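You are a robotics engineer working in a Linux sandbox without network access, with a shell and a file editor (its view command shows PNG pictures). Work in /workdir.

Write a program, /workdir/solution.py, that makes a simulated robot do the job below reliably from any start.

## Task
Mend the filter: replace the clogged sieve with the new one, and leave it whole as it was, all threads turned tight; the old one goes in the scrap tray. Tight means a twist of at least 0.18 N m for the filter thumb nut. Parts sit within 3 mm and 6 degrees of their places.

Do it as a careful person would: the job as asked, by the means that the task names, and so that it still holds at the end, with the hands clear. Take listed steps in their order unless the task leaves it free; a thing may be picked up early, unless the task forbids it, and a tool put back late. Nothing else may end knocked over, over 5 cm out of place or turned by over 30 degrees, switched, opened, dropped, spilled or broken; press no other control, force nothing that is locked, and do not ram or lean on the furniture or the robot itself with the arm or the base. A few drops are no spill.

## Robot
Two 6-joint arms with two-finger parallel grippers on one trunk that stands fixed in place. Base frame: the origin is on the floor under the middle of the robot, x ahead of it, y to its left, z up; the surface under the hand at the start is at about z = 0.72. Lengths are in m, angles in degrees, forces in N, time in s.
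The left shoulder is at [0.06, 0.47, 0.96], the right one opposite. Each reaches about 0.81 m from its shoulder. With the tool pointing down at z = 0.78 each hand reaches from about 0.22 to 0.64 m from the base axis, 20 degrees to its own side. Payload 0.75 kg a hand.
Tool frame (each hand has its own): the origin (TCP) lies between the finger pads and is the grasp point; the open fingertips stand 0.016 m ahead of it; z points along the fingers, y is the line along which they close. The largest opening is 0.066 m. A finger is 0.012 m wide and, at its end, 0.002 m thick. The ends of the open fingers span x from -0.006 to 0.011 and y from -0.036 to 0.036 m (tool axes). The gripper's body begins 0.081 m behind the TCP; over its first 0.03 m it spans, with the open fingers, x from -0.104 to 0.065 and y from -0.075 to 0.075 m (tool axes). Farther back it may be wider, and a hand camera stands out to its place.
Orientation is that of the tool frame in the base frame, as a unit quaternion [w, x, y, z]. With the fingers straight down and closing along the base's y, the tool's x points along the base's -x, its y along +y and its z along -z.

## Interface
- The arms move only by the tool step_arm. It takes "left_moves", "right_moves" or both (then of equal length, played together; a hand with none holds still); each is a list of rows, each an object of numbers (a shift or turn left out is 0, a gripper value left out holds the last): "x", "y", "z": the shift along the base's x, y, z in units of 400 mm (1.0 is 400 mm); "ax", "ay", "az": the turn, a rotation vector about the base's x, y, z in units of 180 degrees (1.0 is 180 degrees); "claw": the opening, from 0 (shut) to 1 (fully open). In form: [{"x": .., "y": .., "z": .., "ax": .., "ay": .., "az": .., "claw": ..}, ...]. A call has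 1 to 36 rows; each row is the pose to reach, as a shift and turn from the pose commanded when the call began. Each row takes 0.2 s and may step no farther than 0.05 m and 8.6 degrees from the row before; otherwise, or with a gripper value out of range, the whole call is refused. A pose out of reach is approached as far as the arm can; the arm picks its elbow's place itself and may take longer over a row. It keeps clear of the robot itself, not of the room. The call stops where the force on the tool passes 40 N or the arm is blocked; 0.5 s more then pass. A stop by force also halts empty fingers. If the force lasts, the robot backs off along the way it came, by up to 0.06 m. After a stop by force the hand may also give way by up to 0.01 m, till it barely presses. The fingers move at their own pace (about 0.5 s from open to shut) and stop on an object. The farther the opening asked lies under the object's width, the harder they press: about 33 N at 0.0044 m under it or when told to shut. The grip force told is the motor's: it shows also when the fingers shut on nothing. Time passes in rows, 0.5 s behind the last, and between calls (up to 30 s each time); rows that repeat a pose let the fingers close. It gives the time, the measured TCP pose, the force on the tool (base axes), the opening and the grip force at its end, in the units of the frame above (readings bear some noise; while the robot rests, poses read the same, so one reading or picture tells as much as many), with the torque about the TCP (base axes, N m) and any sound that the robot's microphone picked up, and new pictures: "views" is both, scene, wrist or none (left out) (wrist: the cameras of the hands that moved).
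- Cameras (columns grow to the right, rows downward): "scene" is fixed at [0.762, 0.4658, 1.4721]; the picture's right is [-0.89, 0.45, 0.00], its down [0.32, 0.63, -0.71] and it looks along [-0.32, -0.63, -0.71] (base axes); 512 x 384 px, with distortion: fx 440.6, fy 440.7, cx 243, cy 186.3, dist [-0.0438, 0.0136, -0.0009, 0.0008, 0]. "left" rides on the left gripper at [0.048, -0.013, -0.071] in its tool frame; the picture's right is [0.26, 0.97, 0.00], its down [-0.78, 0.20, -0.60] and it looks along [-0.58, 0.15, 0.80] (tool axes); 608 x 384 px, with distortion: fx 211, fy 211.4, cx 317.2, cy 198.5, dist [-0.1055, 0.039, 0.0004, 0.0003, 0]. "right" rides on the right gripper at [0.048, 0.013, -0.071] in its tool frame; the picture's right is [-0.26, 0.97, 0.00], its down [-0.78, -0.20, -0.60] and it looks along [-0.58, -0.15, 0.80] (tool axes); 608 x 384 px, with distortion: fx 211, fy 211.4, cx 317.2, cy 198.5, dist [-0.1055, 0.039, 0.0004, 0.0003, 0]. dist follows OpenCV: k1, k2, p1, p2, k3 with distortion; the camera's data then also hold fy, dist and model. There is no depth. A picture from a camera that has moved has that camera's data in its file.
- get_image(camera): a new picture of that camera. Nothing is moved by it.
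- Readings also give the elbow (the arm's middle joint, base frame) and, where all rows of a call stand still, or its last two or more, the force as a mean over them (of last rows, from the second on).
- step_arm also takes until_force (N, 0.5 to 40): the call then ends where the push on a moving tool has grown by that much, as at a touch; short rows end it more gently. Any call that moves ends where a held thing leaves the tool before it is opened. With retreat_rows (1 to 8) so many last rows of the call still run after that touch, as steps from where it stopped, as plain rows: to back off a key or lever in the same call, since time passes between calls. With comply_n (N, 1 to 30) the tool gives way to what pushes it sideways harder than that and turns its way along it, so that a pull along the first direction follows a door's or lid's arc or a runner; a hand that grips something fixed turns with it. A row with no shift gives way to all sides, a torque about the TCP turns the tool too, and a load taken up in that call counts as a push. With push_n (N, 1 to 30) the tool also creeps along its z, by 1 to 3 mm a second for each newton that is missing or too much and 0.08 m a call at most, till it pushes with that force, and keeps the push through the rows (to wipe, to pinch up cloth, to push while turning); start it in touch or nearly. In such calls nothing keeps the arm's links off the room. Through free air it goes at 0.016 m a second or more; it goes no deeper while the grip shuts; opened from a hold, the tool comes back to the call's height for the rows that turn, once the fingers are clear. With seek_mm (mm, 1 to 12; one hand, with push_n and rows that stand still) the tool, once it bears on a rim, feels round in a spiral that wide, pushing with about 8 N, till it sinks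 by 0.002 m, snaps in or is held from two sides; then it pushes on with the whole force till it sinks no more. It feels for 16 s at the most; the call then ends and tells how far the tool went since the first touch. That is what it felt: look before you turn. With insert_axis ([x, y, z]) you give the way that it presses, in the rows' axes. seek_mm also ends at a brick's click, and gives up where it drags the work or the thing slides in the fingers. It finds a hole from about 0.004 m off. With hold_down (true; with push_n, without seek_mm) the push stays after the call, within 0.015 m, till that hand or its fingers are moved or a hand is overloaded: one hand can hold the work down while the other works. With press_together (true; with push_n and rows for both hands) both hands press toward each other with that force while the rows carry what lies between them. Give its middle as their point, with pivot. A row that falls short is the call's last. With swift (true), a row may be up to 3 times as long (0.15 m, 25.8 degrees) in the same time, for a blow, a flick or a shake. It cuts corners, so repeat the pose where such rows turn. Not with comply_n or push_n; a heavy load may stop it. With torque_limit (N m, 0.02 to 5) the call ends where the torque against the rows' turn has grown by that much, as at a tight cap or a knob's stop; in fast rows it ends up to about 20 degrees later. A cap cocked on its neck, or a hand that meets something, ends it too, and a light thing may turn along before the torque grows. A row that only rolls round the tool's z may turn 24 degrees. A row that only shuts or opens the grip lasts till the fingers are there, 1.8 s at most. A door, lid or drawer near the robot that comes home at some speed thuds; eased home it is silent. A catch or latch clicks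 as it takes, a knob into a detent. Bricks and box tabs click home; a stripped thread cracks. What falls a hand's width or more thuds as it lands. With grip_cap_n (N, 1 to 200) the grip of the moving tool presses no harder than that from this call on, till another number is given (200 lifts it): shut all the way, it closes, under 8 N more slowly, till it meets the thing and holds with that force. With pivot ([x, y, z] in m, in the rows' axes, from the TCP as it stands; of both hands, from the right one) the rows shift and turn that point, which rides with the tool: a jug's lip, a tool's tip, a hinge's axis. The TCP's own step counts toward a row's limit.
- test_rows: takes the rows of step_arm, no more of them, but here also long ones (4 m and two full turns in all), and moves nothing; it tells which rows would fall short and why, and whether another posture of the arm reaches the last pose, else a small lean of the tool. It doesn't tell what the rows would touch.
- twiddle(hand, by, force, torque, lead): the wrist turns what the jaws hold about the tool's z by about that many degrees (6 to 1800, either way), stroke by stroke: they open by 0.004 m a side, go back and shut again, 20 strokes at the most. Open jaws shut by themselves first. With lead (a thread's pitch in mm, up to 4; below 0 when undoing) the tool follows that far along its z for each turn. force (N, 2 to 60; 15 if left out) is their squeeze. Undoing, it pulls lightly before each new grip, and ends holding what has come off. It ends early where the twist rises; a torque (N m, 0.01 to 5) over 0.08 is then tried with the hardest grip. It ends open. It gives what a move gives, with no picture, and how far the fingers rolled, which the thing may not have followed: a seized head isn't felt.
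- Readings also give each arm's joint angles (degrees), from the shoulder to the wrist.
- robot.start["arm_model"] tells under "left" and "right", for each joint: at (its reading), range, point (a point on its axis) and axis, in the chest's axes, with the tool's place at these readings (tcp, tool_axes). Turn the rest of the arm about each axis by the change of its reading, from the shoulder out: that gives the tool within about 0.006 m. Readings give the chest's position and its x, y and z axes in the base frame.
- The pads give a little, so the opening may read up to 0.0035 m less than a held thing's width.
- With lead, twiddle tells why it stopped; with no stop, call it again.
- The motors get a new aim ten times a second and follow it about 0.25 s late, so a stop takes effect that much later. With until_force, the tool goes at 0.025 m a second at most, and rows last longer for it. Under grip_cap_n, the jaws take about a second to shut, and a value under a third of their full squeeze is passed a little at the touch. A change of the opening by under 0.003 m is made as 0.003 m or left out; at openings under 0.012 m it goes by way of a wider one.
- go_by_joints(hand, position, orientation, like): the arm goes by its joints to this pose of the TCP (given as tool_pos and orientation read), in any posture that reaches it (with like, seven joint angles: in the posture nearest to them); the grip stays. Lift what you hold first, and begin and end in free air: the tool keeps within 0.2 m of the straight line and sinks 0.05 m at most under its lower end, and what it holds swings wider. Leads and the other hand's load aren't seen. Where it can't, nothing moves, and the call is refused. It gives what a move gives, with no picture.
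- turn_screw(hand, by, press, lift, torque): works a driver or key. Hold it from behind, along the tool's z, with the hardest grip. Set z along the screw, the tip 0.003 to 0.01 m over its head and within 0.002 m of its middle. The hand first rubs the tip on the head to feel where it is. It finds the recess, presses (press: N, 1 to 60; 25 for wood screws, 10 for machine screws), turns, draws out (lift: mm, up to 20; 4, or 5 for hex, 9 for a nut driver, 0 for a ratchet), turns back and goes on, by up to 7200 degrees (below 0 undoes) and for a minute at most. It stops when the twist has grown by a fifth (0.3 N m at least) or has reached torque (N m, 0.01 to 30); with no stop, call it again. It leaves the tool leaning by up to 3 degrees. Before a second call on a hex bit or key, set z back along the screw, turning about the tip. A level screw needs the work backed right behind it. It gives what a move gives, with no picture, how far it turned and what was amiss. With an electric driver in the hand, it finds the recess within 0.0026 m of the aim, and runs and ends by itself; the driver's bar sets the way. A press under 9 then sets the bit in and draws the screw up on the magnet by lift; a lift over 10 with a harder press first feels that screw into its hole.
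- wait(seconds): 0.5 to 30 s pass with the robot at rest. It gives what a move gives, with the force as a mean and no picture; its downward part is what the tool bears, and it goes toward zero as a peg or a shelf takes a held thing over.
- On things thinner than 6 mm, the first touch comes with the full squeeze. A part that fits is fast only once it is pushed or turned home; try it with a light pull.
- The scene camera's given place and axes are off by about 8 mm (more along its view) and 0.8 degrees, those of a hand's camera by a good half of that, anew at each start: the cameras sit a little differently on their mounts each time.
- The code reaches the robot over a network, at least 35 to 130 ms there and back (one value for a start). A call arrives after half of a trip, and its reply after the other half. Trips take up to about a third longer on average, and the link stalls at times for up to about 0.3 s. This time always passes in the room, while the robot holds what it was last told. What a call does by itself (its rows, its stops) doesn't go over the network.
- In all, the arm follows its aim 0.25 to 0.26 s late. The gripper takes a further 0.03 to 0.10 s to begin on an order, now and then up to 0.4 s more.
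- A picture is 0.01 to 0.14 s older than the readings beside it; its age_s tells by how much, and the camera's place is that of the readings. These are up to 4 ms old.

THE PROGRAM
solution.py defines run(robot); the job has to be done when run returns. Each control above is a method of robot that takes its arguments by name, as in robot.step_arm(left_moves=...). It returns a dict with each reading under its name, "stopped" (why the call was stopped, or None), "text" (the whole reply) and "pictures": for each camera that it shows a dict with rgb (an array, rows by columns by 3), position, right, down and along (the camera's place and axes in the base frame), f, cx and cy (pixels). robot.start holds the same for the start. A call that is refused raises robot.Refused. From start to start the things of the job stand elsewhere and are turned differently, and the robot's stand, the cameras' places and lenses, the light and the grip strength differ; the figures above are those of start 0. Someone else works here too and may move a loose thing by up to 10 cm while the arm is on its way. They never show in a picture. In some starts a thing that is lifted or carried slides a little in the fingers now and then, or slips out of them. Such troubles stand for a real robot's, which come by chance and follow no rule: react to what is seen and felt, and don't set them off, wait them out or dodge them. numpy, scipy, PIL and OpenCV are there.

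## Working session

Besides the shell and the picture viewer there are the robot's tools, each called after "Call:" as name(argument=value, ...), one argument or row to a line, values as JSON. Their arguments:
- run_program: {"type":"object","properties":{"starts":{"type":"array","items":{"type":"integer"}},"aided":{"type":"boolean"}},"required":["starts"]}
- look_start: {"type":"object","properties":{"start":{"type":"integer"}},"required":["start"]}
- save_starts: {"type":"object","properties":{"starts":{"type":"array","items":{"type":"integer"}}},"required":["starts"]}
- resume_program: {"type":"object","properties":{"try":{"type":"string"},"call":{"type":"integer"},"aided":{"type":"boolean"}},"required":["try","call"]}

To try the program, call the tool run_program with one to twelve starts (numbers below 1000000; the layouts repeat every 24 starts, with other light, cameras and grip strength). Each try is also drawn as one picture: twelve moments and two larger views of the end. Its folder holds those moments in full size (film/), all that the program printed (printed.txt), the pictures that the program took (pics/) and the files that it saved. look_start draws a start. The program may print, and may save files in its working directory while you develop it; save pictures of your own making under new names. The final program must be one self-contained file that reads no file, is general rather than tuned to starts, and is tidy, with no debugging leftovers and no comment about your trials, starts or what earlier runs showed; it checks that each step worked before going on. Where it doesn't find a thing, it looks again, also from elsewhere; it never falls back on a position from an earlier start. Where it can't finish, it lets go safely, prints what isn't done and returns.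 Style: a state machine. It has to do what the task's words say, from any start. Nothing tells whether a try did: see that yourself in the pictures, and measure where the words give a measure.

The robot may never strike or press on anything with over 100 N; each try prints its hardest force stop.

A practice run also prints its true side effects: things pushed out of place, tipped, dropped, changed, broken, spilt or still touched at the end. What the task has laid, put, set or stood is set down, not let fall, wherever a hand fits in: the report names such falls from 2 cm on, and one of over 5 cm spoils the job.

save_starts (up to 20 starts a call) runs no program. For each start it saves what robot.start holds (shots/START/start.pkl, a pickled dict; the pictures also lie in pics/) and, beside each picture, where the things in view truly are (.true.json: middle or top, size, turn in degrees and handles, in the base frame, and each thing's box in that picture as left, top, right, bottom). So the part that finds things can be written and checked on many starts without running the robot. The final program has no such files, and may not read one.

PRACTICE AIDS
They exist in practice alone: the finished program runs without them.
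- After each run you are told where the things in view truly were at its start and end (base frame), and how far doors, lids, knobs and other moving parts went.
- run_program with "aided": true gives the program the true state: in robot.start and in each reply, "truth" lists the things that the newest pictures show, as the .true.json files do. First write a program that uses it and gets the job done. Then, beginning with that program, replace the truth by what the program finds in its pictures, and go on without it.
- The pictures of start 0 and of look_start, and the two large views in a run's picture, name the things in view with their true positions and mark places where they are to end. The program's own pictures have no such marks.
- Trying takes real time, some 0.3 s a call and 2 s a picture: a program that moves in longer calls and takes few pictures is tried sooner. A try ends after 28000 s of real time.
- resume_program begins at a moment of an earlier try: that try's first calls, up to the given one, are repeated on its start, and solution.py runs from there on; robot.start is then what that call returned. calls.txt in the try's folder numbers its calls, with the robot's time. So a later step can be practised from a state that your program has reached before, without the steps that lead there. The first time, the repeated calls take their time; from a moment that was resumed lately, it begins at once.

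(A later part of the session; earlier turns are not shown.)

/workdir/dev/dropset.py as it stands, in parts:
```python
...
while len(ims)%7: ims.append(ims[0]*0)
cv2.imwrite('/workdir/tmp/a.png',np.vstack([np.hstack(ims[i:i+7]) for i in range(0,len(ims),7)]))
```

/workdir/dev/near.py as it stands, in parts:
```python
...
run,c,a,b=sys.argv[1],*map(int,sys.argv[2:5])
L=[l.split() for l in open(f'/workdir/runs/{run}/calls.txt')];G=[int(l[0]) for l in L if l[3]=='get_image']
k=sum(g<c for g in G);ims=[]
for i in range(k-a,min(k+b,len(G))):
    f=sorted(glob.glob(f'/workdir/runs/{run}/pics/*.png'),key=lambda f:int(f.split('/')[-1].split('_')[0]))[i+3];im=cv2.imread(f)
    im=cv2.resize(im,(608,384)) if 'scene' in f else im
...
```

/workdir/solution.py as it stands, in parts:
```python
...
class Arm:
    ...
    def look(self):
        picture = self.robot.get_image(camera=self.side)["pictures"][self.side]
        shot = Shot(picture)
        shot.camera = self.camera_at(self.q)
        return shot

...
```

Call:
run_program(
  starts=[120,121,122,123,124,125,126,127,128,129,130,131],
)

```text
start 120: the program ran to its end; ended at 1451 s after 1190 calls; force stops 0; side effects: none; picture: runs/061_start120/film.png
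truly, at the start (base frame, m): filter housing middle [0.492, -0.121, 0.78], turned -122.0 degrees; new sieve middle [0.633, 0.131, 0.755], turned -134.0 degrees; baffle ring middle [0.483, -0.115, 0.775], turned -122.0 degrees; filter dome middle [0.483, -0.115, 0.782], turned -122.0 degrees; clamp bar middle [0.483, -0.115, 0.81], turned -122.0 degrees; filter thumb nut middle [0.515, -0.064, 0.823], turned -122.0 degrees; filter thumb nut middle [0.451, -0.166, 0.823], turned -122.0 degrees; scrap tray top [0.33, -0.209, 0.732], turned -134.0 degrees; scrap tray middle [0.33, -0.209, 0.74], turned -134.0 degrees; filter service board middle [0.465, -0.041, 0.724], turned -134.0 degrees; filter leaflet middle [0.761, -0.202, 0.853], turned -135.0 degrees; sliding glass door middle [0.542, -0.712, 1.112], slid to 1.15 (shut 0.0, open 1.15)
truly, at the end (base frame, m): filter housing middle [0.49, -0.12, 0.78], turned -122.0 degrees; new sieve middle [0.48, -0.115, 0.771], turned -115.0 degrees; baffle ring middle [0.481, -0.114, 0.775], turned -107.0 degrees; filter dome middle [0.481, -0.114, 0.782], turned -120.0 degrees; clamp bar middle [0.481, -0.114, 0.81], turned -122.0 degrees; filter thumb nut middle [0.512, -0.064, 0.823], turned -140.0 degrees; filter thumb nut middle [0.449, -0.166, 0.824], turned -126.0 degrees; clogged sieve middle [0.333, -0.205, 0.759], turned -124.0 degrees; scrap tray top [0.33, -0.209, 0.732], turned -134.0 degrees; sliding glass door middle [0.542, -0.712, 1.112], slid to 1.15 (shut 0.0, open 1.15); scrap tray middle [0.33, -0.209, 0.74], turned -134.0 degrees; caddy leaflet middle [0.243, -0.78, 0.853], turned -135.0 degrees
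truly, parts that move: sliding glass door slides from 0 (shut) to 1150 (open) mm: 1150 at the start, 1150 to 1150 on the way, 1150 at the end
Setback: stopped in row 4 (right hand): the held thing left the tool; the commanded pose is now the measured one
Setback: the new sieve isn't where it should be
The filter is mended.

start 121: the program ran to its end; ended at 1593 s after 1228 calls; force stops 0; side effects: none; picture: runs/061_start121/film.png
truly, at the start (base frame, m): filter housing middle [0.441, -0.016, 0.78], turned -130.0 degrees; new sieve middle [0.684, 0.143, 0.755], turned -137.0 degrees; baffle ring middle [0.433, -0.009, 0.775], turned -130.0 degrees; filter dome middle [0.433, -0.009, 0.782], turned -130.0 degrees; clamp bar middle [0.433, -0.009, 0.81], turned -130.0 degrees; filter thumb nut middle [0.472, 0.037, 0.823], turned -130.0 degrees; filter thumb nut middle [0.394, -0.054, 0.823], turned -130.0 degrees; scrap tray top [0.58, -0.118, 0.732], turned -145.0 degrees; scrap tray middle [0.58, -0.118, 0.74], turned -145.0 degrees; filter service board middle [0.509, -0.021, 0.724], turned -137.0 degrees
truly, at the end (base frame, m): filter housing middle [0.439, -0.011, 0.78], turned -126.0 degrees; baffle ring middle [0.43, -0.005, 0.775], turned -126.0 degrees; filter dome middle [0.431, -0.005, 0.782], turned -126.0 degrees; clamp bar middle [0.43, -0.005, 0.81], turned -127.0 degrees; filter thumb nut middle [0.466, 0.043, 0.823], turned 127.0 degrees; filter thumb nut middle [0.395, -0.053, 0.824], turned -116.0 degrees; clogged sieve middle [0.571, -0.122, 0.759], turned -71.0 degrees; scrap tray top [0.58, -0.118, 0.732], turned -145.0 degrees; caddy leaflet middle [0.314, -0.78, 0.853], turned -135.0 degrees
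truly, parts that move: sliding glass door slides from 0 (shut) to 1150 (open) mm: 1150 at the start, 1150 to 1150 on the way, 1150 at the end
The filter is mended.

start 122: the program ran to its end; ended at 1556 s after 1193 calls; force stops 0; side effects: none; picture: runs/061_start122/film.png
truly, at the start (base frame, m): filter housing middle [0.41, -0.007, 0.78], turned -133.0 degrees; new sieve middle [0.652, 0.122, 0.755], turned -135.0 degrees; baffle ring middle [0.402, 0.0, 0.775], turned -133.0 degrees; filter dome middle [0.402, 0.0, 0.782], turned -133.0 degrees; clamp bar middle [0.402, 0.0, 0.81], turned -133.0 degrees; filter thumb nut middle [0.443, 0.044, 0.823], turned -133.0 degrees; filter thumb nut middle [0.361, -0.044, 0.823], turned -133.0 degrees; scrap tray top [0.346, -0.215, 0.732], turned -135.0 degrees; scrap tray middle [0.346, -0.215, 0.74], turned -135.0 degrees; filter service board middle [0.483, -0.048, 0.724], turned -135.0 degrees
truly, at the end (base frame, m): filter housing middle [0.41, -0.008, 0.78], turned -132.0 degrees; baffle ring middle [0.403, -0.001, 0.775], turned -147.0 degrees; filter dome middle [0.402, 0.0, 0.782], turned -132.0 degrees; clamp bar middle [0.402, 0.0, 0.81], turned -133.0 degrees; filter thumb nut middle [0.442, 0.044, 0.823], turned 121.0 degrees; filter thumb nut middle [0.362, -0.045, 0.824], turned -117.0 degrees; clogged sieve middle [0.345, -0.214, 0.759], turned 130.0 degrees; scrap tray top [0.347, -0.216, 0.732], turned -135.0 degrees; scrap tray middle [0.347, -0.216, 0.74], turned -135.0 degrees; caddy leaflet middle [0.278, -0.816, 0.853], turned -135.0 degrees
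truly, parts that move: sliding glass door slides from 0 (shut) to 1150 (open) mm: 1150 at the start, 1150 to 1150 on the way, 1150 at the end
The filter is mended.

start 123: the program ran to its end; ended at 1423 s after 1133 calls; force stops 0; side effects: none; picture: runs/061_start123/film.png
truly, at the start (base frame, m): filter housing middle [0.508, 0.137, 0.78], turned -99.0 degrees; new sieve middle [0.408, 0.401, 0.755], turned -83.0 degrees; baffle ring middle [0.497, 0.139, 0.775], turned -99.0 degrees; filter dome middle [0.497, 0.139, 0.782], turned -99.0 degrees; clamp bar middle [0.497, 0.139, 0.81], turned -99.0 degrees; filter thumb nut middle [0.506, 0.198, 0.823], turned -99.0 degrees; filter thumb nut middle [0.487, 0.08, 0.823], turned -99.0 degrees; scrap tray top [0.485, -0.048, 0.732], turned -83.0 degrees; filter service board middle [0.438, 0.162, 0.724], turned -83.0 degrees; scrap tray middle [0.485, -0.048, 0.74], turned -83.0 degrees
truly, at the end (base frame, m): filter housing middle [0.499, 0.137, 0.78], turned -103.0 degrees; baffle ring middle [0.489, 0.139, 0.775], turned -90.0 degrees; filter dome middle [0.489, 0.139, 0.782], turned -102.0 degrees; clamp bar middle [0.488, 0.14, 0.81], turned -104.0 degrees; filter thumb nut middle [0.502, 0.198, 0.824], turned -112.0 degrees; filter thumb nut middle [0.475, 0.081, 0.823], turned 144.0 degrees; clogged sieve middle [0.479, -0.046, 0.759], turned -119.0 degrees; scrap tray top [0.485, -0.048, 0.732], turned -83.0 degrees
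The filter is mended.

start 124: the program ran to its end; ended at 1485 s after 1198 calls; force stops 0; side effects: none; picture: runs/061_start124/film.png
truly, at the start (base frame, m): filter housing middle [0.436, -0.124, 0.78], turned -128.0 degrees; new sieve middle [0.629, 0.086, 0.755], turned -134.0 degrees; baffle ring middle [0.428, -0.117, 0.775], turned -128.0 degrees; filter dome middle [0.428, -0.117, 0.782], turned -128.0 degrees; clamp bar middle [0.428, -0.117, 0.81], turned -128.0 degrees; filter thumb nut middle [0.464, -0.069, 0.823], turned -128.0 degrees; filter thumb nut middle [0.391, -0.164, 0.823], turned -128.0 degrees; scrap tray top [0.33, -0.257, 0.732], turned -134.0 degrees; filter service board middle [0.464, -0.087, 0.724], turned -134.0 degrees; scrap tray middle [0.33, -0.257, 0.74], turned -134.0 degrees
truly, at the end (base frame, m): filter housing middle [0.435, -0.126, 0.78], turned -129.0 degrees; new sieve middle [0.426, -0.119, 0.771], turned -144.0 degrees; baffle ring middle [0.426, -0.12, 0.775], turned -130.0 degrees; filter dome middle [0.426, -0.119, 0.782], turned -128.0 degrees; clamp bar middle [0.426, -0.119, 0.81], turned -129.0 degrees; filter thumb nut middle [0.464, -0.072, 0.823], turned 112.0 degrees; filter thumb nut middle [0.389, -0.166, 0.824], turned -132.0 degrees; clogged sieve middle [0.333, -0.254, 0.759], turned -135.0 degrees; scrap tray top [0.33, -0.257, 0.732], turned -134.0 degrees; scrap tray middle [0.33, -0.257, 0.74], turned -134.0 degrees; sliding glass door middle [0.542, -0.783, 1.112], slid to 1.15 (shut 0.0, open 1.15)
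truly, parts that move: sliding glass door slides from 0 (shut) to 1150 (open) mm: 1150 at the start, 1150 to 1150 on the way, 1150 at the end
The filter is mended.

start 125: the program ran to its end; ended at 1602 s after 1223 calls; force stops 0; side effects: none; picture: runs/061_start125/film.png
truly, at the start (base frame, m): filter housing middle [0.4, -0.067, 0.78], turned -127.0 degrees; new sieve middle [0.634, 0.075, 0.755], turned -136.0 degrees; baffle ring middle [0.392, -0.061, 0.775], turned -127.0 degrees; filter dome middle [0.392, -0.061, 0.782], turned -127.0 degrees; clamp bar middle [0.392, -0.061, 0.81], turned -127.0 degrees; filter thumb nut middle [0.428, -0.013, 0.823], turned -127.0 degrees; filter thumb nut middle [0.355, -0.108, 0.823], turned -127.0 degrees; scrap tray top [0.323, -0.257, 0.732], turned -136.0 degrees; filter service board middle [0.462, -0.093, 0.724], turned -136.0 degrees; filter leaflet middle [0.642, -0.373, 0.853], turned -134.0 degrees; scrap tray middle [0.323, -0.257, 0.74], turned -136.0 degrees
truly, at the end (base frame, m): filter housing middle [0.399, -0.069, 0.78], turned -127.0 degrees; new sieve middle [0.39, -0.062, 0.771], turned -142.0 degrees; baffle ring middle [0.39, -0.063, 0.775], turned -125.0 degrees; filter dome middle [0.39, -0.062, 0.782], turned -121.0 degrees; clamp bar middle [0.389, -0.063, 0.81], turned -127.0 degrees; filter thumb nut middle [0.426, -0.015, 0.823], turned -47.0 degrees; filter thumb nut middle [0.354, -0.11, 0.824], turned -121.0 degrees; clogged sieve middle [0.32, -0.258, 0.759], turned -134.0 degrees; scrap tray top [0.322, -0.258, 0.732], turned -136.0 degrees; scrap tray middle [0.322, -0.258, 0.74], turned -136.0 degrees; sliding glass door middle [0.542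, -0.783, 1.112], slid to 1.15 (shut 0.0, open 1.15); filter leaflet middle [0.642, -0.373, 0.853], turned -134.0 degrees
truly, parts that move: sliding glass door slides from 0 (shut) to 1150 (open) mm: 1150 at the start, 1150 to 1150 on the way, 1150 at the end
Setback: stopped in row 4 (right hand): the held thing left the tool; the commanded pose is now the measured one
Setback: the baffle ring isn't where it should be
The filter is mended.

start 126: the program ran to its end; ended at 1383 s after 1104 calls; force stops 0; side effects: none; picture: runs/061_start126/film.png
truly, at the start (base frame, m): filter housing middle [0.424, -0.068, 0.78], turned -117.0 degrees; new sieve middle [0.601, 0.151, 0.755], turned -123.0 degrees; baffle ring middle [0.415, -0.063, 0.775], turned -117.0 degrees; filter dome middle [0.415, -0.063, 0.782], turned -117.0 degrees; clamp bar middle [0.415, -0.063, 0.81], turned -117.0 degrees; filter thumb nut middle [0.442, -0.01, 0.823], turned -117.0 degrees; filter thumb nut middle [0.387, -0.116, 0.823], turned -117.0 degrees; scrap tray top [0.37, -0.242, 0.732], turned -123.0 degrees; filter service board middle [0.47, -0.05, 0.724], turned -123.0 degrees; scrap tray middle [0.37, -0.242, 0.74], turned -123.0 degrees; filter leaflet middle [0.734, -0.274, 0.853], turned -136.0 degrees
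truly, at the end (base frame, m): filter housing middle [0.421, -0.068, 0.78], turned -116.0 degrees; new sieve middle [0.411, -0.064, 0.771], turned -117.0 degrees; baffle ring middle [0.412, -0.064, 0.775], turned -116.0 degrees; filter dome middle [0.411, -0.064, 0.782], turned -114.0 degrees; clamp bar middle [0.411, -0.063, 0.81], turned -116.0 degrees; filter thumb nut middle [0.438, -0.01, 0.823], turned -142.0 degrees; filter thumb nut middle [0.385, -0.118, 0.824], turned -101.0 degrees; clogged sieve middle [0.372, -0.238, 0.759], turned -135.0 degrees; scrap tray top [0.37, -0.242, 0.732], turned -123.0 degrees; scrap tray middle [0.37, -0.242, 0.74], turned -123.0 degrees; caddy leaflet middle [0.243, -0.78, 0.853], turned -135.0 degrees
truly, parts that move: sliding glass door slides from 0 (shut) to 1150 (open) mm: 1150 at the start, 1150 to 1150 on the way, 1150 at the end
The filter is mended.

start 127: the program ran to its end; ended at 1693 s after 1358 calls; force stops 0; side effects: none; picture: runs/061_start127/film.png
truly, at the start (base frame, m): filter housing middle [0.551, 0.116, 0.78], turned -103.0 degrees; new sieve middle [0.467, 0.393, 0.755], turned -90.0 degrees; baffle ring middle [0.54, 0.119, 0.775], turned -103.0 degrees; filter dome middle [0.54, 0.119, 0.782], turned -103.0 degrees; clamp bar middle [0.54, 0.119, 0.81], turned -103.0 degrees; filter thumb nut middle [0.554, 0.177, 0.823], turned -103.0 degrees; filter thumb nut middle [0.527, 0.06, 0.823], turned -103.0 degrees; scrap tray top [0.488, -0.062, 0.732], turned -90.0 degrees; scrap tray middle [0.488, -0.062, 0.74], turned -90.0 degrees; filter service board middle [0.468, 0.153, 0.724], turned -90.0 degrees
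truly, at the end (base frame, m): filter housing middle [0.543, 0.115, 0.78], turned -108.0 degrees; baffle ring middle [0.533, 0.118, 0.775], turned -109.0 degrees; filter dome middle [0.532, 0.118, 0.782], turned -109.0 degrees; clamp bar middle [0.533, 0.118, 0.81], turned -108.0 degrees; filter thumb nut middle [0.551, 0.175, 0.824], turned -111.0 degrees; filter thumb nut middle [0.514, 0.061, 0.823], turned 170.0 degrees; clogged sieve middle [0.488, -0.046, 0.759], turned -125.0 degrees; scrap tray top [0.489, -0.063, 0.732], turned -90.0 degrees
The filter is mended.

start 128: the program ran to its end; ended at 1516 s after 1230 calls; force stops 0; side effects: none; picture: runs/061_start128/film.png
truly, at the start (base frame, m): filter housing middle [0.384, -0.023, 0.78], turned -148.0 degrees; new sieve middle [0.601, 0.159, 0.755], turned -128.0 degrees; baffle ring middle [0.378, -0.014, 0.775], turned -148.0 degrees; filter dome middle [0.378, -0.014, 0.782], turned -148.0 degrees; clamp bar middle [0.378, -0.014, 0.81], turned -148.0 degrees; filter thumb nut middle [0.429, 0.018, 0.823], turned -148.0 degrees; filter thumb nut middle [0.327, -0.046, 0.823], turned -148.0 degrees; scrap tray top [0.336, -0.212, 0.732], turned -128.0 degrees; scrap tray middle [0.336, -0.212, 0.74], turned -128.0 degrees; filter leaflet middle [0.647, -0.307, 0.853], turned -139.0 degrees; filter service board middle [0.453, -0.03, 0.724], turned -128.0 degrees
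truly, at the end (base frame, m): filter housing middle [0.383, -0.015, 0.78], turned -142.0 degrees; baffle ring middle [0.377, -0.006, 0.775], turned -142.0 degrees; filter dome middle [0.376, -0.007, 0.782], turned -97.0 degrees; clamp bar middle [0.376, -0.006, 0.81], turned -142.0 degrees; filter thumb nut middle [0.423, 0.031, 0.823], turned 134.0 degrees; filter thumb nut middle [0.329, -0.043, 0.824], turned -130.0 degrees; clogged sieve middle [0.336, -0.21, 0.759], turned -154.0 degrees; scrap tray top [0.336, -0.212, 0.732], turned -128.0 degrees; sliding glass door middle [0.542, -0.712, 1.112], slid to 1.15 (shut 0.0, open 1.15); scrap tray middle [0.336, -0.212, 0.74], turned -128.0 degrees; caddy leaflet middle [0.243, -0.78, 0.853], turned -135.0 degrees; filter leaflet middle [0.647, -0.307, 0.853], turned -139.0 degrees
truly, parts that move: sliding glass door slides from 0 (shut) to 1150 (open) mm: 1150 at the start, 1150 to 1150 on the way, 1150 at the end
Setback: stopped in row 6 (right hand): the held thing left the tool; the commanded pose is now the measured one
The filter is mended.

start 129: the program ran to its end; ended at 1583 s after 1234 calls; force stops 0; side effects: none; picture: runs/061_start129/film.png
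truly, at the start (base frame, m): filter housing middle [0.439, -0.045, 0.78], turned -139.0 degrees; new sieve middle [0.648, 0.139, 0.755], turned -139.0 degrees; baffle ring middle [0.432, -0.037, 0.775], turned -139.0 degrees; filter dome middle [0.432, -0.037, 0.782], turned -139.0 degrees; clamp bar middle [0.432, -0.037, 0.81], turned -139.0 degrees; filter thumb nut middle [0.477, 0.002, 0.823], turned -139.0 degrees; filter thumb nut middle [0.387, -0.076, 0.823], turned -139.0 degrees; scrap tray top [0.316, -0.173, 0.732], turned -139.0 degrees; scrap tray middle [0.316, -0.173, 0.74], turned -139.0 degrees; filter leaflet middle [0.725, -0.193, 0.853], turned -135.0 degrees; filter service board middle [0.466, -0.017, 0.724], turned -139.0 degrees
truly, at the end (base frame, m): filter housing middle [0.438, -0.047, 0.78], turned -139.0 degrees; new sieve middle [0.43, -0.039, 0.771], turned -170.0 degrees; baffle ring middle [0.431, -0.038, 0.775], turned -142.0 degrees; filter dome middle [0.43, -0.039, 0.782], turned -89.0 degrees; clamp bar middle [0.43, -0.039, 0.81], turned -139.0 degrees; filter thumb nut middle [0.476, 0.001, 0.823], turned -130.0 degrees; filter thumb nut middle [0.385, -0.078, 0.824], turned -166.0 degrees; clogged sieve middle [0.316, -0.174, 0.759], turned -140.0 degrees; scrap tray top [0.316, -0.173, 0.732], turned -139.0 degrees; sliding glass door middle [0.542, -0.712, 1.112], slid to 1.15 (shut 0.0, open 1.15); caddy leaflet middle [0.243, -0.78, 0.853], turned -135.0 degrees; scrap tray middle [0.316, -0.173, 0.74], turned -139.0 degrees
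truly, parts that move: sliding glass door slides from 0 (shut) to 1150 (open) mm: 1150 at the start, 1150 to 1150 on the way, 1150 at the end
The filter is mended.

start 130: the program ran to its end; ended at 1442 s after 1119 calls; force stops 0; side effects: none; picture: runs/061_start130/film.png
truly, at the start (base frame, m): filter housing middle [0.364, -0.054, 0.78], turned -164.0 degrees; new sieve middle [0.587, 0.111, 0.755], turned -137.0 degrees; baffle ring middle [0.361, -0.043, 0.775], turned -164.0 degrees; filter dome middle [0.361, -0.043, 0.782], turned -164.0 degrees; clamp bar middle [0.361, -0.043, 0.81], turned -164.0 degrees; filter thumb nut middle [0.418, -0.026, 0.823], turned -164.0 degrees; filter thumb nut middle [0.303, -0.06, 0.823], turned -164.0 degrees; scrap tray top [0.27, -0.216, 0.732], turned -137.0 degrees; filter leaflet middle [0.67, -0.271, 0.853], turned -144.0 degrees; scrap tray middle [0.27, -0.216, 0.74], turned -137.0 degrees; filter service board middle [0.413, -0.053, 0.724], turned -137.0 degrees
truly, at the end (base frame, m): filter housing middle [0.366, -0.055, 0.78], turned -165.0 degrees; new sieve middle [0.363, -0.044, 0.771], turned -168.0 degrees; baffle ring middle [0.363, -0.044, 0.775], turned -166.0 degrees; filter dome middle [0.363, -0.044, 0.782], turned -108.0 degrees; clamp bar middle [0.363, -0.044, 0.81], turned -165.0 degrees; filter thumb nut middle [0.421, -0.029, 0.823], turned 97.0 degrees; filter thumb nut middle [0.305, -0.06, 0.824], turned 111.0 degrees; clogged sieve middle [0.27, -0.213, 0.759], turned -164.0 degrees; scrap tray top [0.271, -0.215, 0.732], turned -137.0 degrees; sliding glass door middle [0.506, -0.747, 1.112], slid to 1.15 (shut 0.0, open 1.15); scrap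 tray middle [0.271, -0.215, 0.74], turned -137.0 degrees; caddy leaflet middle [0.208, -0.816, 0.853], turned -135.0 degrees
truly, parts that move: sliding glass door slides from 0 (shut) to 1150 (open) mm: 1150 at the start, 1150 to 1150 on the way, 1150 at the end
The filter is mended.

start 131: the program ran to its end; ended at 1450 s after 1164 calls; force stops 0; side effects: none; picture: runs/061_start131/film.png
truly, at the start (base frame, m): filter housing middle [0.504, 0.128, 0.78], turned -92.0 degrees; new sieve middle [0.387, 0.389, 0.755], turned -83.0 degrees; baffle ring middle [0.493, 0.128, 0.775], turned -92.0 degrees; filter dome middle [0.493, 0.128, 0.782], turned -92.0 degrees; clamp bar middle [0.493, 0.128, 0.81], turned -92.0 degrees; filter thumb nut middle [0.495, 0.188, 0.823], turned -92.0 degrees; filter thumb nut middle [0.492, 0.068, 0.823], turned -92.0 degrees; scrap tray top [0.462, -0.06, 0.732], turned -83.0 degrees; filter service board middle [0.416, 0.151, 0.724], turned -83.0 degrees; scrap tray middle [0.462, -0.06, 0.74], turned -83.0 degrees; filter leaflet middle [0.748, 0.203, 0.853], turned -88.0 degrees
truly, at the end (base frame, m): filter housing middle [0.497, 0.125, 0.78], turned -96.0 degrees; baffle ring middle [0.487, 0.126, 0.775], turned -111.0 degrees; filter dome middle [0.486, 0.126, 0.782], turned -95.0 degrees; clamp bar middle [0.486, 0.126, 0.81], turned -96.0 degrees; filter thumb nut middle [0.492, 0.186, 0.824], turned -120.0 degrees; filter thumb nut middle [0.48, 0.067, 0.823], turned -135.0 degrees; clogged sieve middle [0.463, -0.042, 0.759], turned -128.0 degrees; scrap tray top [0.463, -0.06, 0.732], turned -83.0 degrees
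Setback: the thumb nut isn't where it should be
The filter is mended.
```

```bash
cd /workdir; cmp solution.py dev/solution_061.py; python - <<'E'
import cv2,glob,numpy as np
rows=[]
for s in (120,125,128):
    r='/workdir/runs/061_start%d/'%s
    L=[l.split() for l in open(r+'calls.txt')];G=[int(l[0]) for l in L if l[3]=='get_image']
    F=sorted(glob.glob(r+'pics/*.png'),key=lambda f:int(f.split('/')[-1].split('_')[0]))[3:]
    sc=[i for i,f in enumerate(F) if 'scene' in f];print(s,[(G[i],L[G[i]-1][1]) for i in sc])
    if len(sc)<3: continue
    i=sc[2];ims=[]
    for k in (i-2,i-1,i,i+1):
        im=cv2.resize(cv2.imread(F[k]),(380,240),interpolation=cv2.INTER_AREA);cv2.putText(im,'%d:%d'%(s,G[k]),(4,18),0,.6,(0,255,255),2);ims.append(im)
    rows.append(np.hstack(ims))
cv2.imwrite('/workdir/tmp/a.png',np.vstack(rows))
ims=[]
for s in range(120,132):
    im=cv2.imread(sorted(glob.glob('/workdir/runs/061_start%d/film/*'%s))[-1]);h,w=im.shape[:2]
    im=cv2.resize(im[h//5:h*9//10,w//6:w*5//6],(380,300),interpolation=cv2.INTER_CUBIC);cv2.putText(im,str(s),(4,18),0,.6,(0,255,255),2);ims.append(im)
cv2.imwrite('/workdir/tmp/b.png',np.vstack([np.hstack(ims[i:i+4]) for i in range(0,12,4)]))
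E
ls runs/061_start120/film
```

```text
120 [(1, '0.1'), (48, '77.5'), (494, '597.5')]
125 [(1, '0.2'), (48, '80.6'), (567, '742.8')]
128 [(1, '0.1'), (48, '74.8')]
00_0s.png
01_44s.png
02_93s.png
03_148s.png
04_234s.png
05_360s.png
06_497s.png
07_629s.png
08_777s.png
09_958s.png
10_1186s.png
11_1451s.png
```

View /workdir/tmp/a.png

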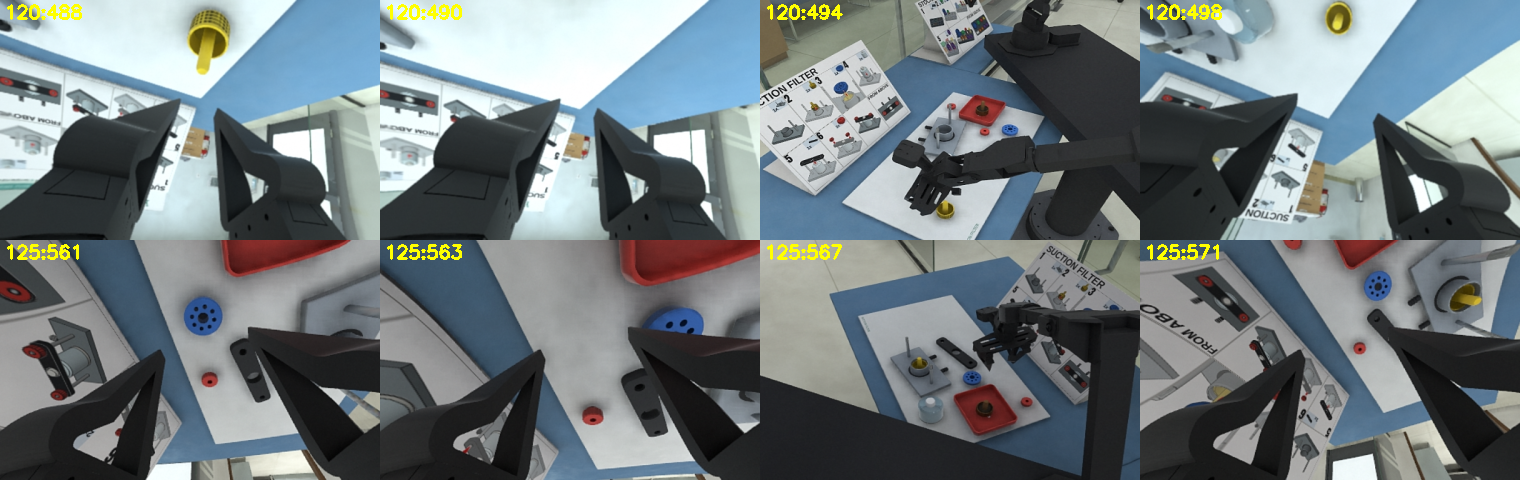

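View /workdir/tmp/b.png

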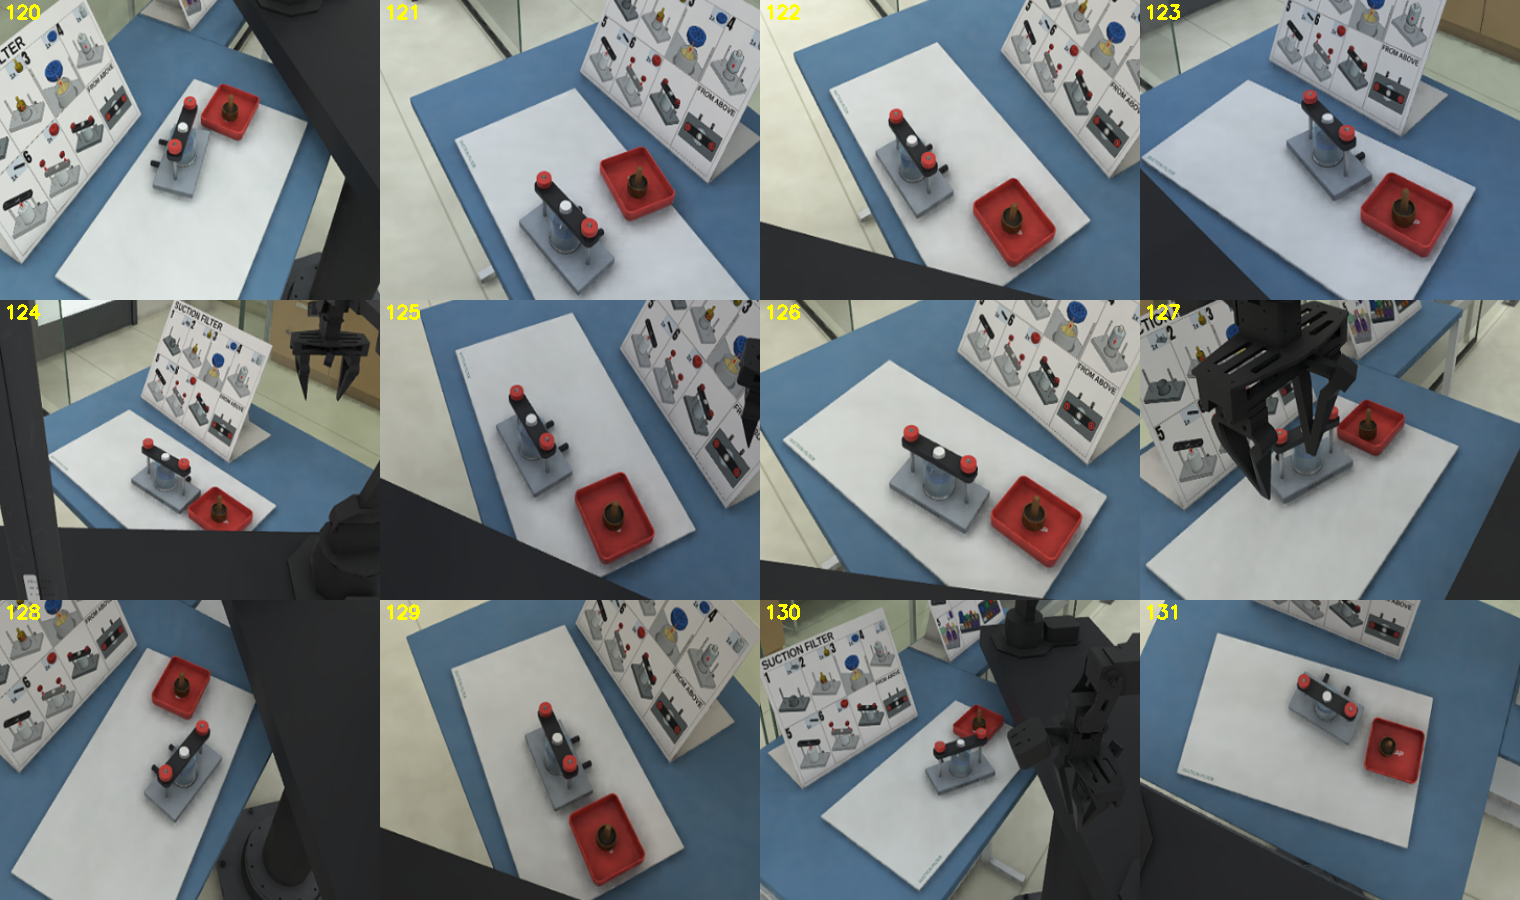

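```bash
cd /workdir && cmp solution.py dev/solution_061.py && echo same && wc -l solution.py && python3 -m py_compile solution.py && echo ok && grep -n "open(\|pickle\|truth\|imwrite\|DEV" solution.py | head; ls; ls -d */ | head -50
```

```text
same
2052 solution.py
ok
__pycache__
build.sh
dev
mont.py
pics
runs
shots
solution.py
src
start0
strip.sh
tmp
__pycache__/
dev/
pics/
runs/
shots/
src/
start0/
tmp/
```

```bash
cd /workdir && ls runs | tail -20; d=$(ls -d runs/*061* 2>/dev/null); echo "$d"; for f in $(find runs -path '*061*' -name printed.txt | sort); do echo "== $f"; cat $f | cut -c1-220; done
```

```text
059_start114
059_start115
059_start116
059_start117
059_start118
059_start119
060_start117
060_start119
061_start120
061_start121
061_start122
061_start123
061_start124
061_start125
061_start126
061_start127
061_start128
061_start129
061_start130
061_start131
runs/061_start120
runs/061_start121
runs/061_start122
runs/061_start123
runs/061_start124
runs/061_start125
runs/061_start126
runs/061_start127
runs/061_start128
runs/061_start129
runs/061_start130
runs/061_start131
== runs/061_start120/printed.txt
Setback: stopped in row 4 (right hand): the held thing left the tool; the commanded pose is now the measured one
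Setback: the new sieve isn't where it should be
The filter is mended.
== runs/061_start121/printed.txt
The filter is mended.
== runs/061_start122/printed.txt
The filter is mended.
== runs/061_start123/printed.txt
The filter is mended.
== runs/061_start124/printed.txt
The filter is mended.
== runs/061_start125/printed.txt
Setback: stopped in row 4 (right hand): the held thing left the tool; the commanded pose is now the measured one
Setback: the baffle ring isn't where it should be
The filter is mended.
== runs/061_start126/printed.txt
The filter is mended.
== runs/061_start127/printed.txt
The filter is mended.
== runs/061_start128/printed.txt
Setback: stopped in row 6 (right hand): the held thing left the tool; the commanded pose is now the measured one
The filter is mended.
== runs/061_start129/printed.txt
The filter is mended.
== runs/061_start130/printed.txt
The filter is mended.
== runs/061_start131/printed.txt
Setback: the thumb nut isn't where it should be
The filter is mended.
```

```bash
cd /workdir && grep -n "#" solution.py | cut -c1-160 | head -120; sed -n 1,40p solution.py
```

```text
10:# --------------------------------------------------------------------------------------
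11:# Geometry. Poses are 4 x 4 matrices, lengths are metres, angles are degrees.
12:# --------------------------------------------------------------------------------------
101:# The arm: base turn, shoulder, elbow, forearm roll, wrist pitch, wrist roll.
140:# --------------------------------------------------------------------------------------
141:# Vision: edge models of the things are fitted to the pictures.
142:# --------------------------------------------------------------------------------------
148:EITHER_WAY = np.isin(range(10), (GLASS, SHADE))     # these may also rise across their edge
299:    quality: float          # the share of the model's edge that was found, 0 to 1
300:    count: int              # edge points in view
301:    information: np.ndarray  # inverse covariance of a twist in the model's frame
423:# --------------------------------------------------------------------------------------
424:# Search: the pictures' colours are laid out on a level plane and matched with outlines.
425:# --------------------------------------------------------------------------------------
496:# --------------------------------------------------------------------------------------
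497:# The things. Each has its origin in the middle of its foot.
498:# --------------------------------------------------------------------------------------
502:TIP = 0.016                                 # the fingertips stand this far ahead of the TCP
552:    model: list             # its edges
553:    holes: list             # more edges, which show while nothing passes through it
554:    bulk: list              # the room that it takes
556:    patch: float            # the height at which its colour fills its outline
557:    width: float = 0.0      # between the fingers
558:    tips: float = 0.0       # the height of the fingertips when it is held
559:    force: float = 33.0     # of the grip
560:    gates: tuple = ()       # heights over the board at which its foot enters something
561:    seat: float = 0.0       # the height of its foot over the board when it is fitted
600:FLATS, FACET = 0.0255, 45                   # the nut is an octagon, this wide across its flats
601:PITCH, THREAD = 0.00125, 0.0075             # it leaves its thread this far over its seat
681:# --------------------------------------------------------------------------------------
682:# The arms: calibration against the pictures, and moves that allow for the joints' friction.
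683:# --------------------------------------------------------------------------------------
686:SCATTER = np.array([0.1, 0.15, 0.2, 0.12, 0.12, 0.15])      # of each joint's move
687:STAND_FRONT, STAND_TOP = 0.224, 0.85                        # the hand is kept out of this room
689:SWAY = np.c_[np.zeros((6, 3)), circle(1.0, count=6), np.zeros(6)]   # a circle of the wrist
705:        self.drag = 3.0                 # the upward force that is read while sinking freely
709:        self.errors = np.zeros(15)      # joint zeros, shift of the base, twist of the camera
711:    # ---- readings
794:    # ---- moves
946:    # ---- calibration
979:# --------------------------------------------------------------------------------------
980:# The scene: where everything is believed to be, and the ways to move a part.
981:# --------------------------------------------------------------------------------------
983:PINCH = 0.011                               # things are held this far ahead of the TCP
984:CORNERS = [(0.08, 0, -0.054), (-0.104, 0, -0.081)]  # these meet the board first as the hand leans
986:PLAY = 0.003                                # a part may sit this far over its seat
995:    x: float = 0.0              # where its seat lies along the housing
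996:    rise: float = 0.0           # how far over its seat it sits
997:    slack: tuple = (0.0, 0.0)   # and how far off its middle
998:    pose: np.ndarray = None     # where it stands while it is loose, if that is known
999:    trace: np.ndarray = None    # where it was when it got lost
1000:    flats: float = 0.0          # a heading of the fingers in which they meet a nut's flats
1001:    berth: np.ndarray = None    # the place on the board that is kept free for it
1002:    fallen: bool = False        # it has left the fingers and lies where it came to rest
1026:    place: np.ndarray = None    # the part's pose
1027:    hold: np.ndarray = None     # the tool's pose in the part's frame
1053:        self.snags = []         # places at which something unseen was felt
1054:        self.access = None      # the pose and opening of a hand for which room is kept
1261:# --------------------------------------------------------------------------------------
1262:# The job: a state machine. Each state is a method that returns the next one.
1263:# --------------------------------------------------------------------------------------
1266:TALLEST = BOARD_TOP + DOME.bulk[1].top      # the top of the tallest thing that may be moved
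1267:NUT_TIPS = 0.0065                           # the fingertips' height on a nut that is turned
1269:STROKE_START, STROKE_END = 146, 150         # the wrist's roll, on either side of its middle
1271:TIGHT_TORQUE, LEAST_TORQUE = 0.30, 0.24     # aimed at; accepted where the fingers can't do more
1289:        self.arm, self.part = self.arms[0], self.scene.old      # at work
1290:        self.hold = None                # the tool's pose in the frame of a part that it holds
1291:        self.onward = self.set_down     # the state that takes the held part to its place
1292:        self.setbacks = self.failures = 0                       # in all; with this hold
1319:    # ---- moving
1430:    # ---- seeing
1580:    # ---- states: getting to know the scene
1673:    # ---- states: deciding
1729:    # ---- states: moving parts
1870:    # ---- the nuts
1976:    # ---- states: turning the nuts
import itertools
from dataclasses import dataclass, replace
from functools import cached_property, partial

import cv2
import numpy as np
from scipy.optimize import least_squares
from scipy.spatial.transform import Rotation

# --------------------------------------------------------------------------------------
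# Geometry. Poses are 4 x 4 matrices, lengths are metres, angles are degrees.
# --------------------------------------------------------------------------------------

UP = np.array([0.0, 0.0, 1.0])


def pose(rotation=np.eye(3), position=(0, 0, 0)):
    matrix = np.eye(4)
    matrix[:3, :3], matrix[:3, 3] = rotation, position
    return matrix


def shift(x=0.0, y=0.0, z=0.0):
    return pose(position=(x, y, z))


def rot_y(angle):
    c, s = np.cos(np.radians(angle)), np.sin(np.radians(angle))
    return np.array([[c, 0, s], [0, 1, 0], [-s, 0, c]])


def rot_z(angle):
    c, s = np.cos(np.radians(angle)), np.sin(np.radians(angle))
    return np.array([[c, -s, 0], [s, c, 0], [0, 0, 1]])


def from_vector(turn):
    return Rotation.from_rotvec(turn, degrees=True).as_matrix()
```

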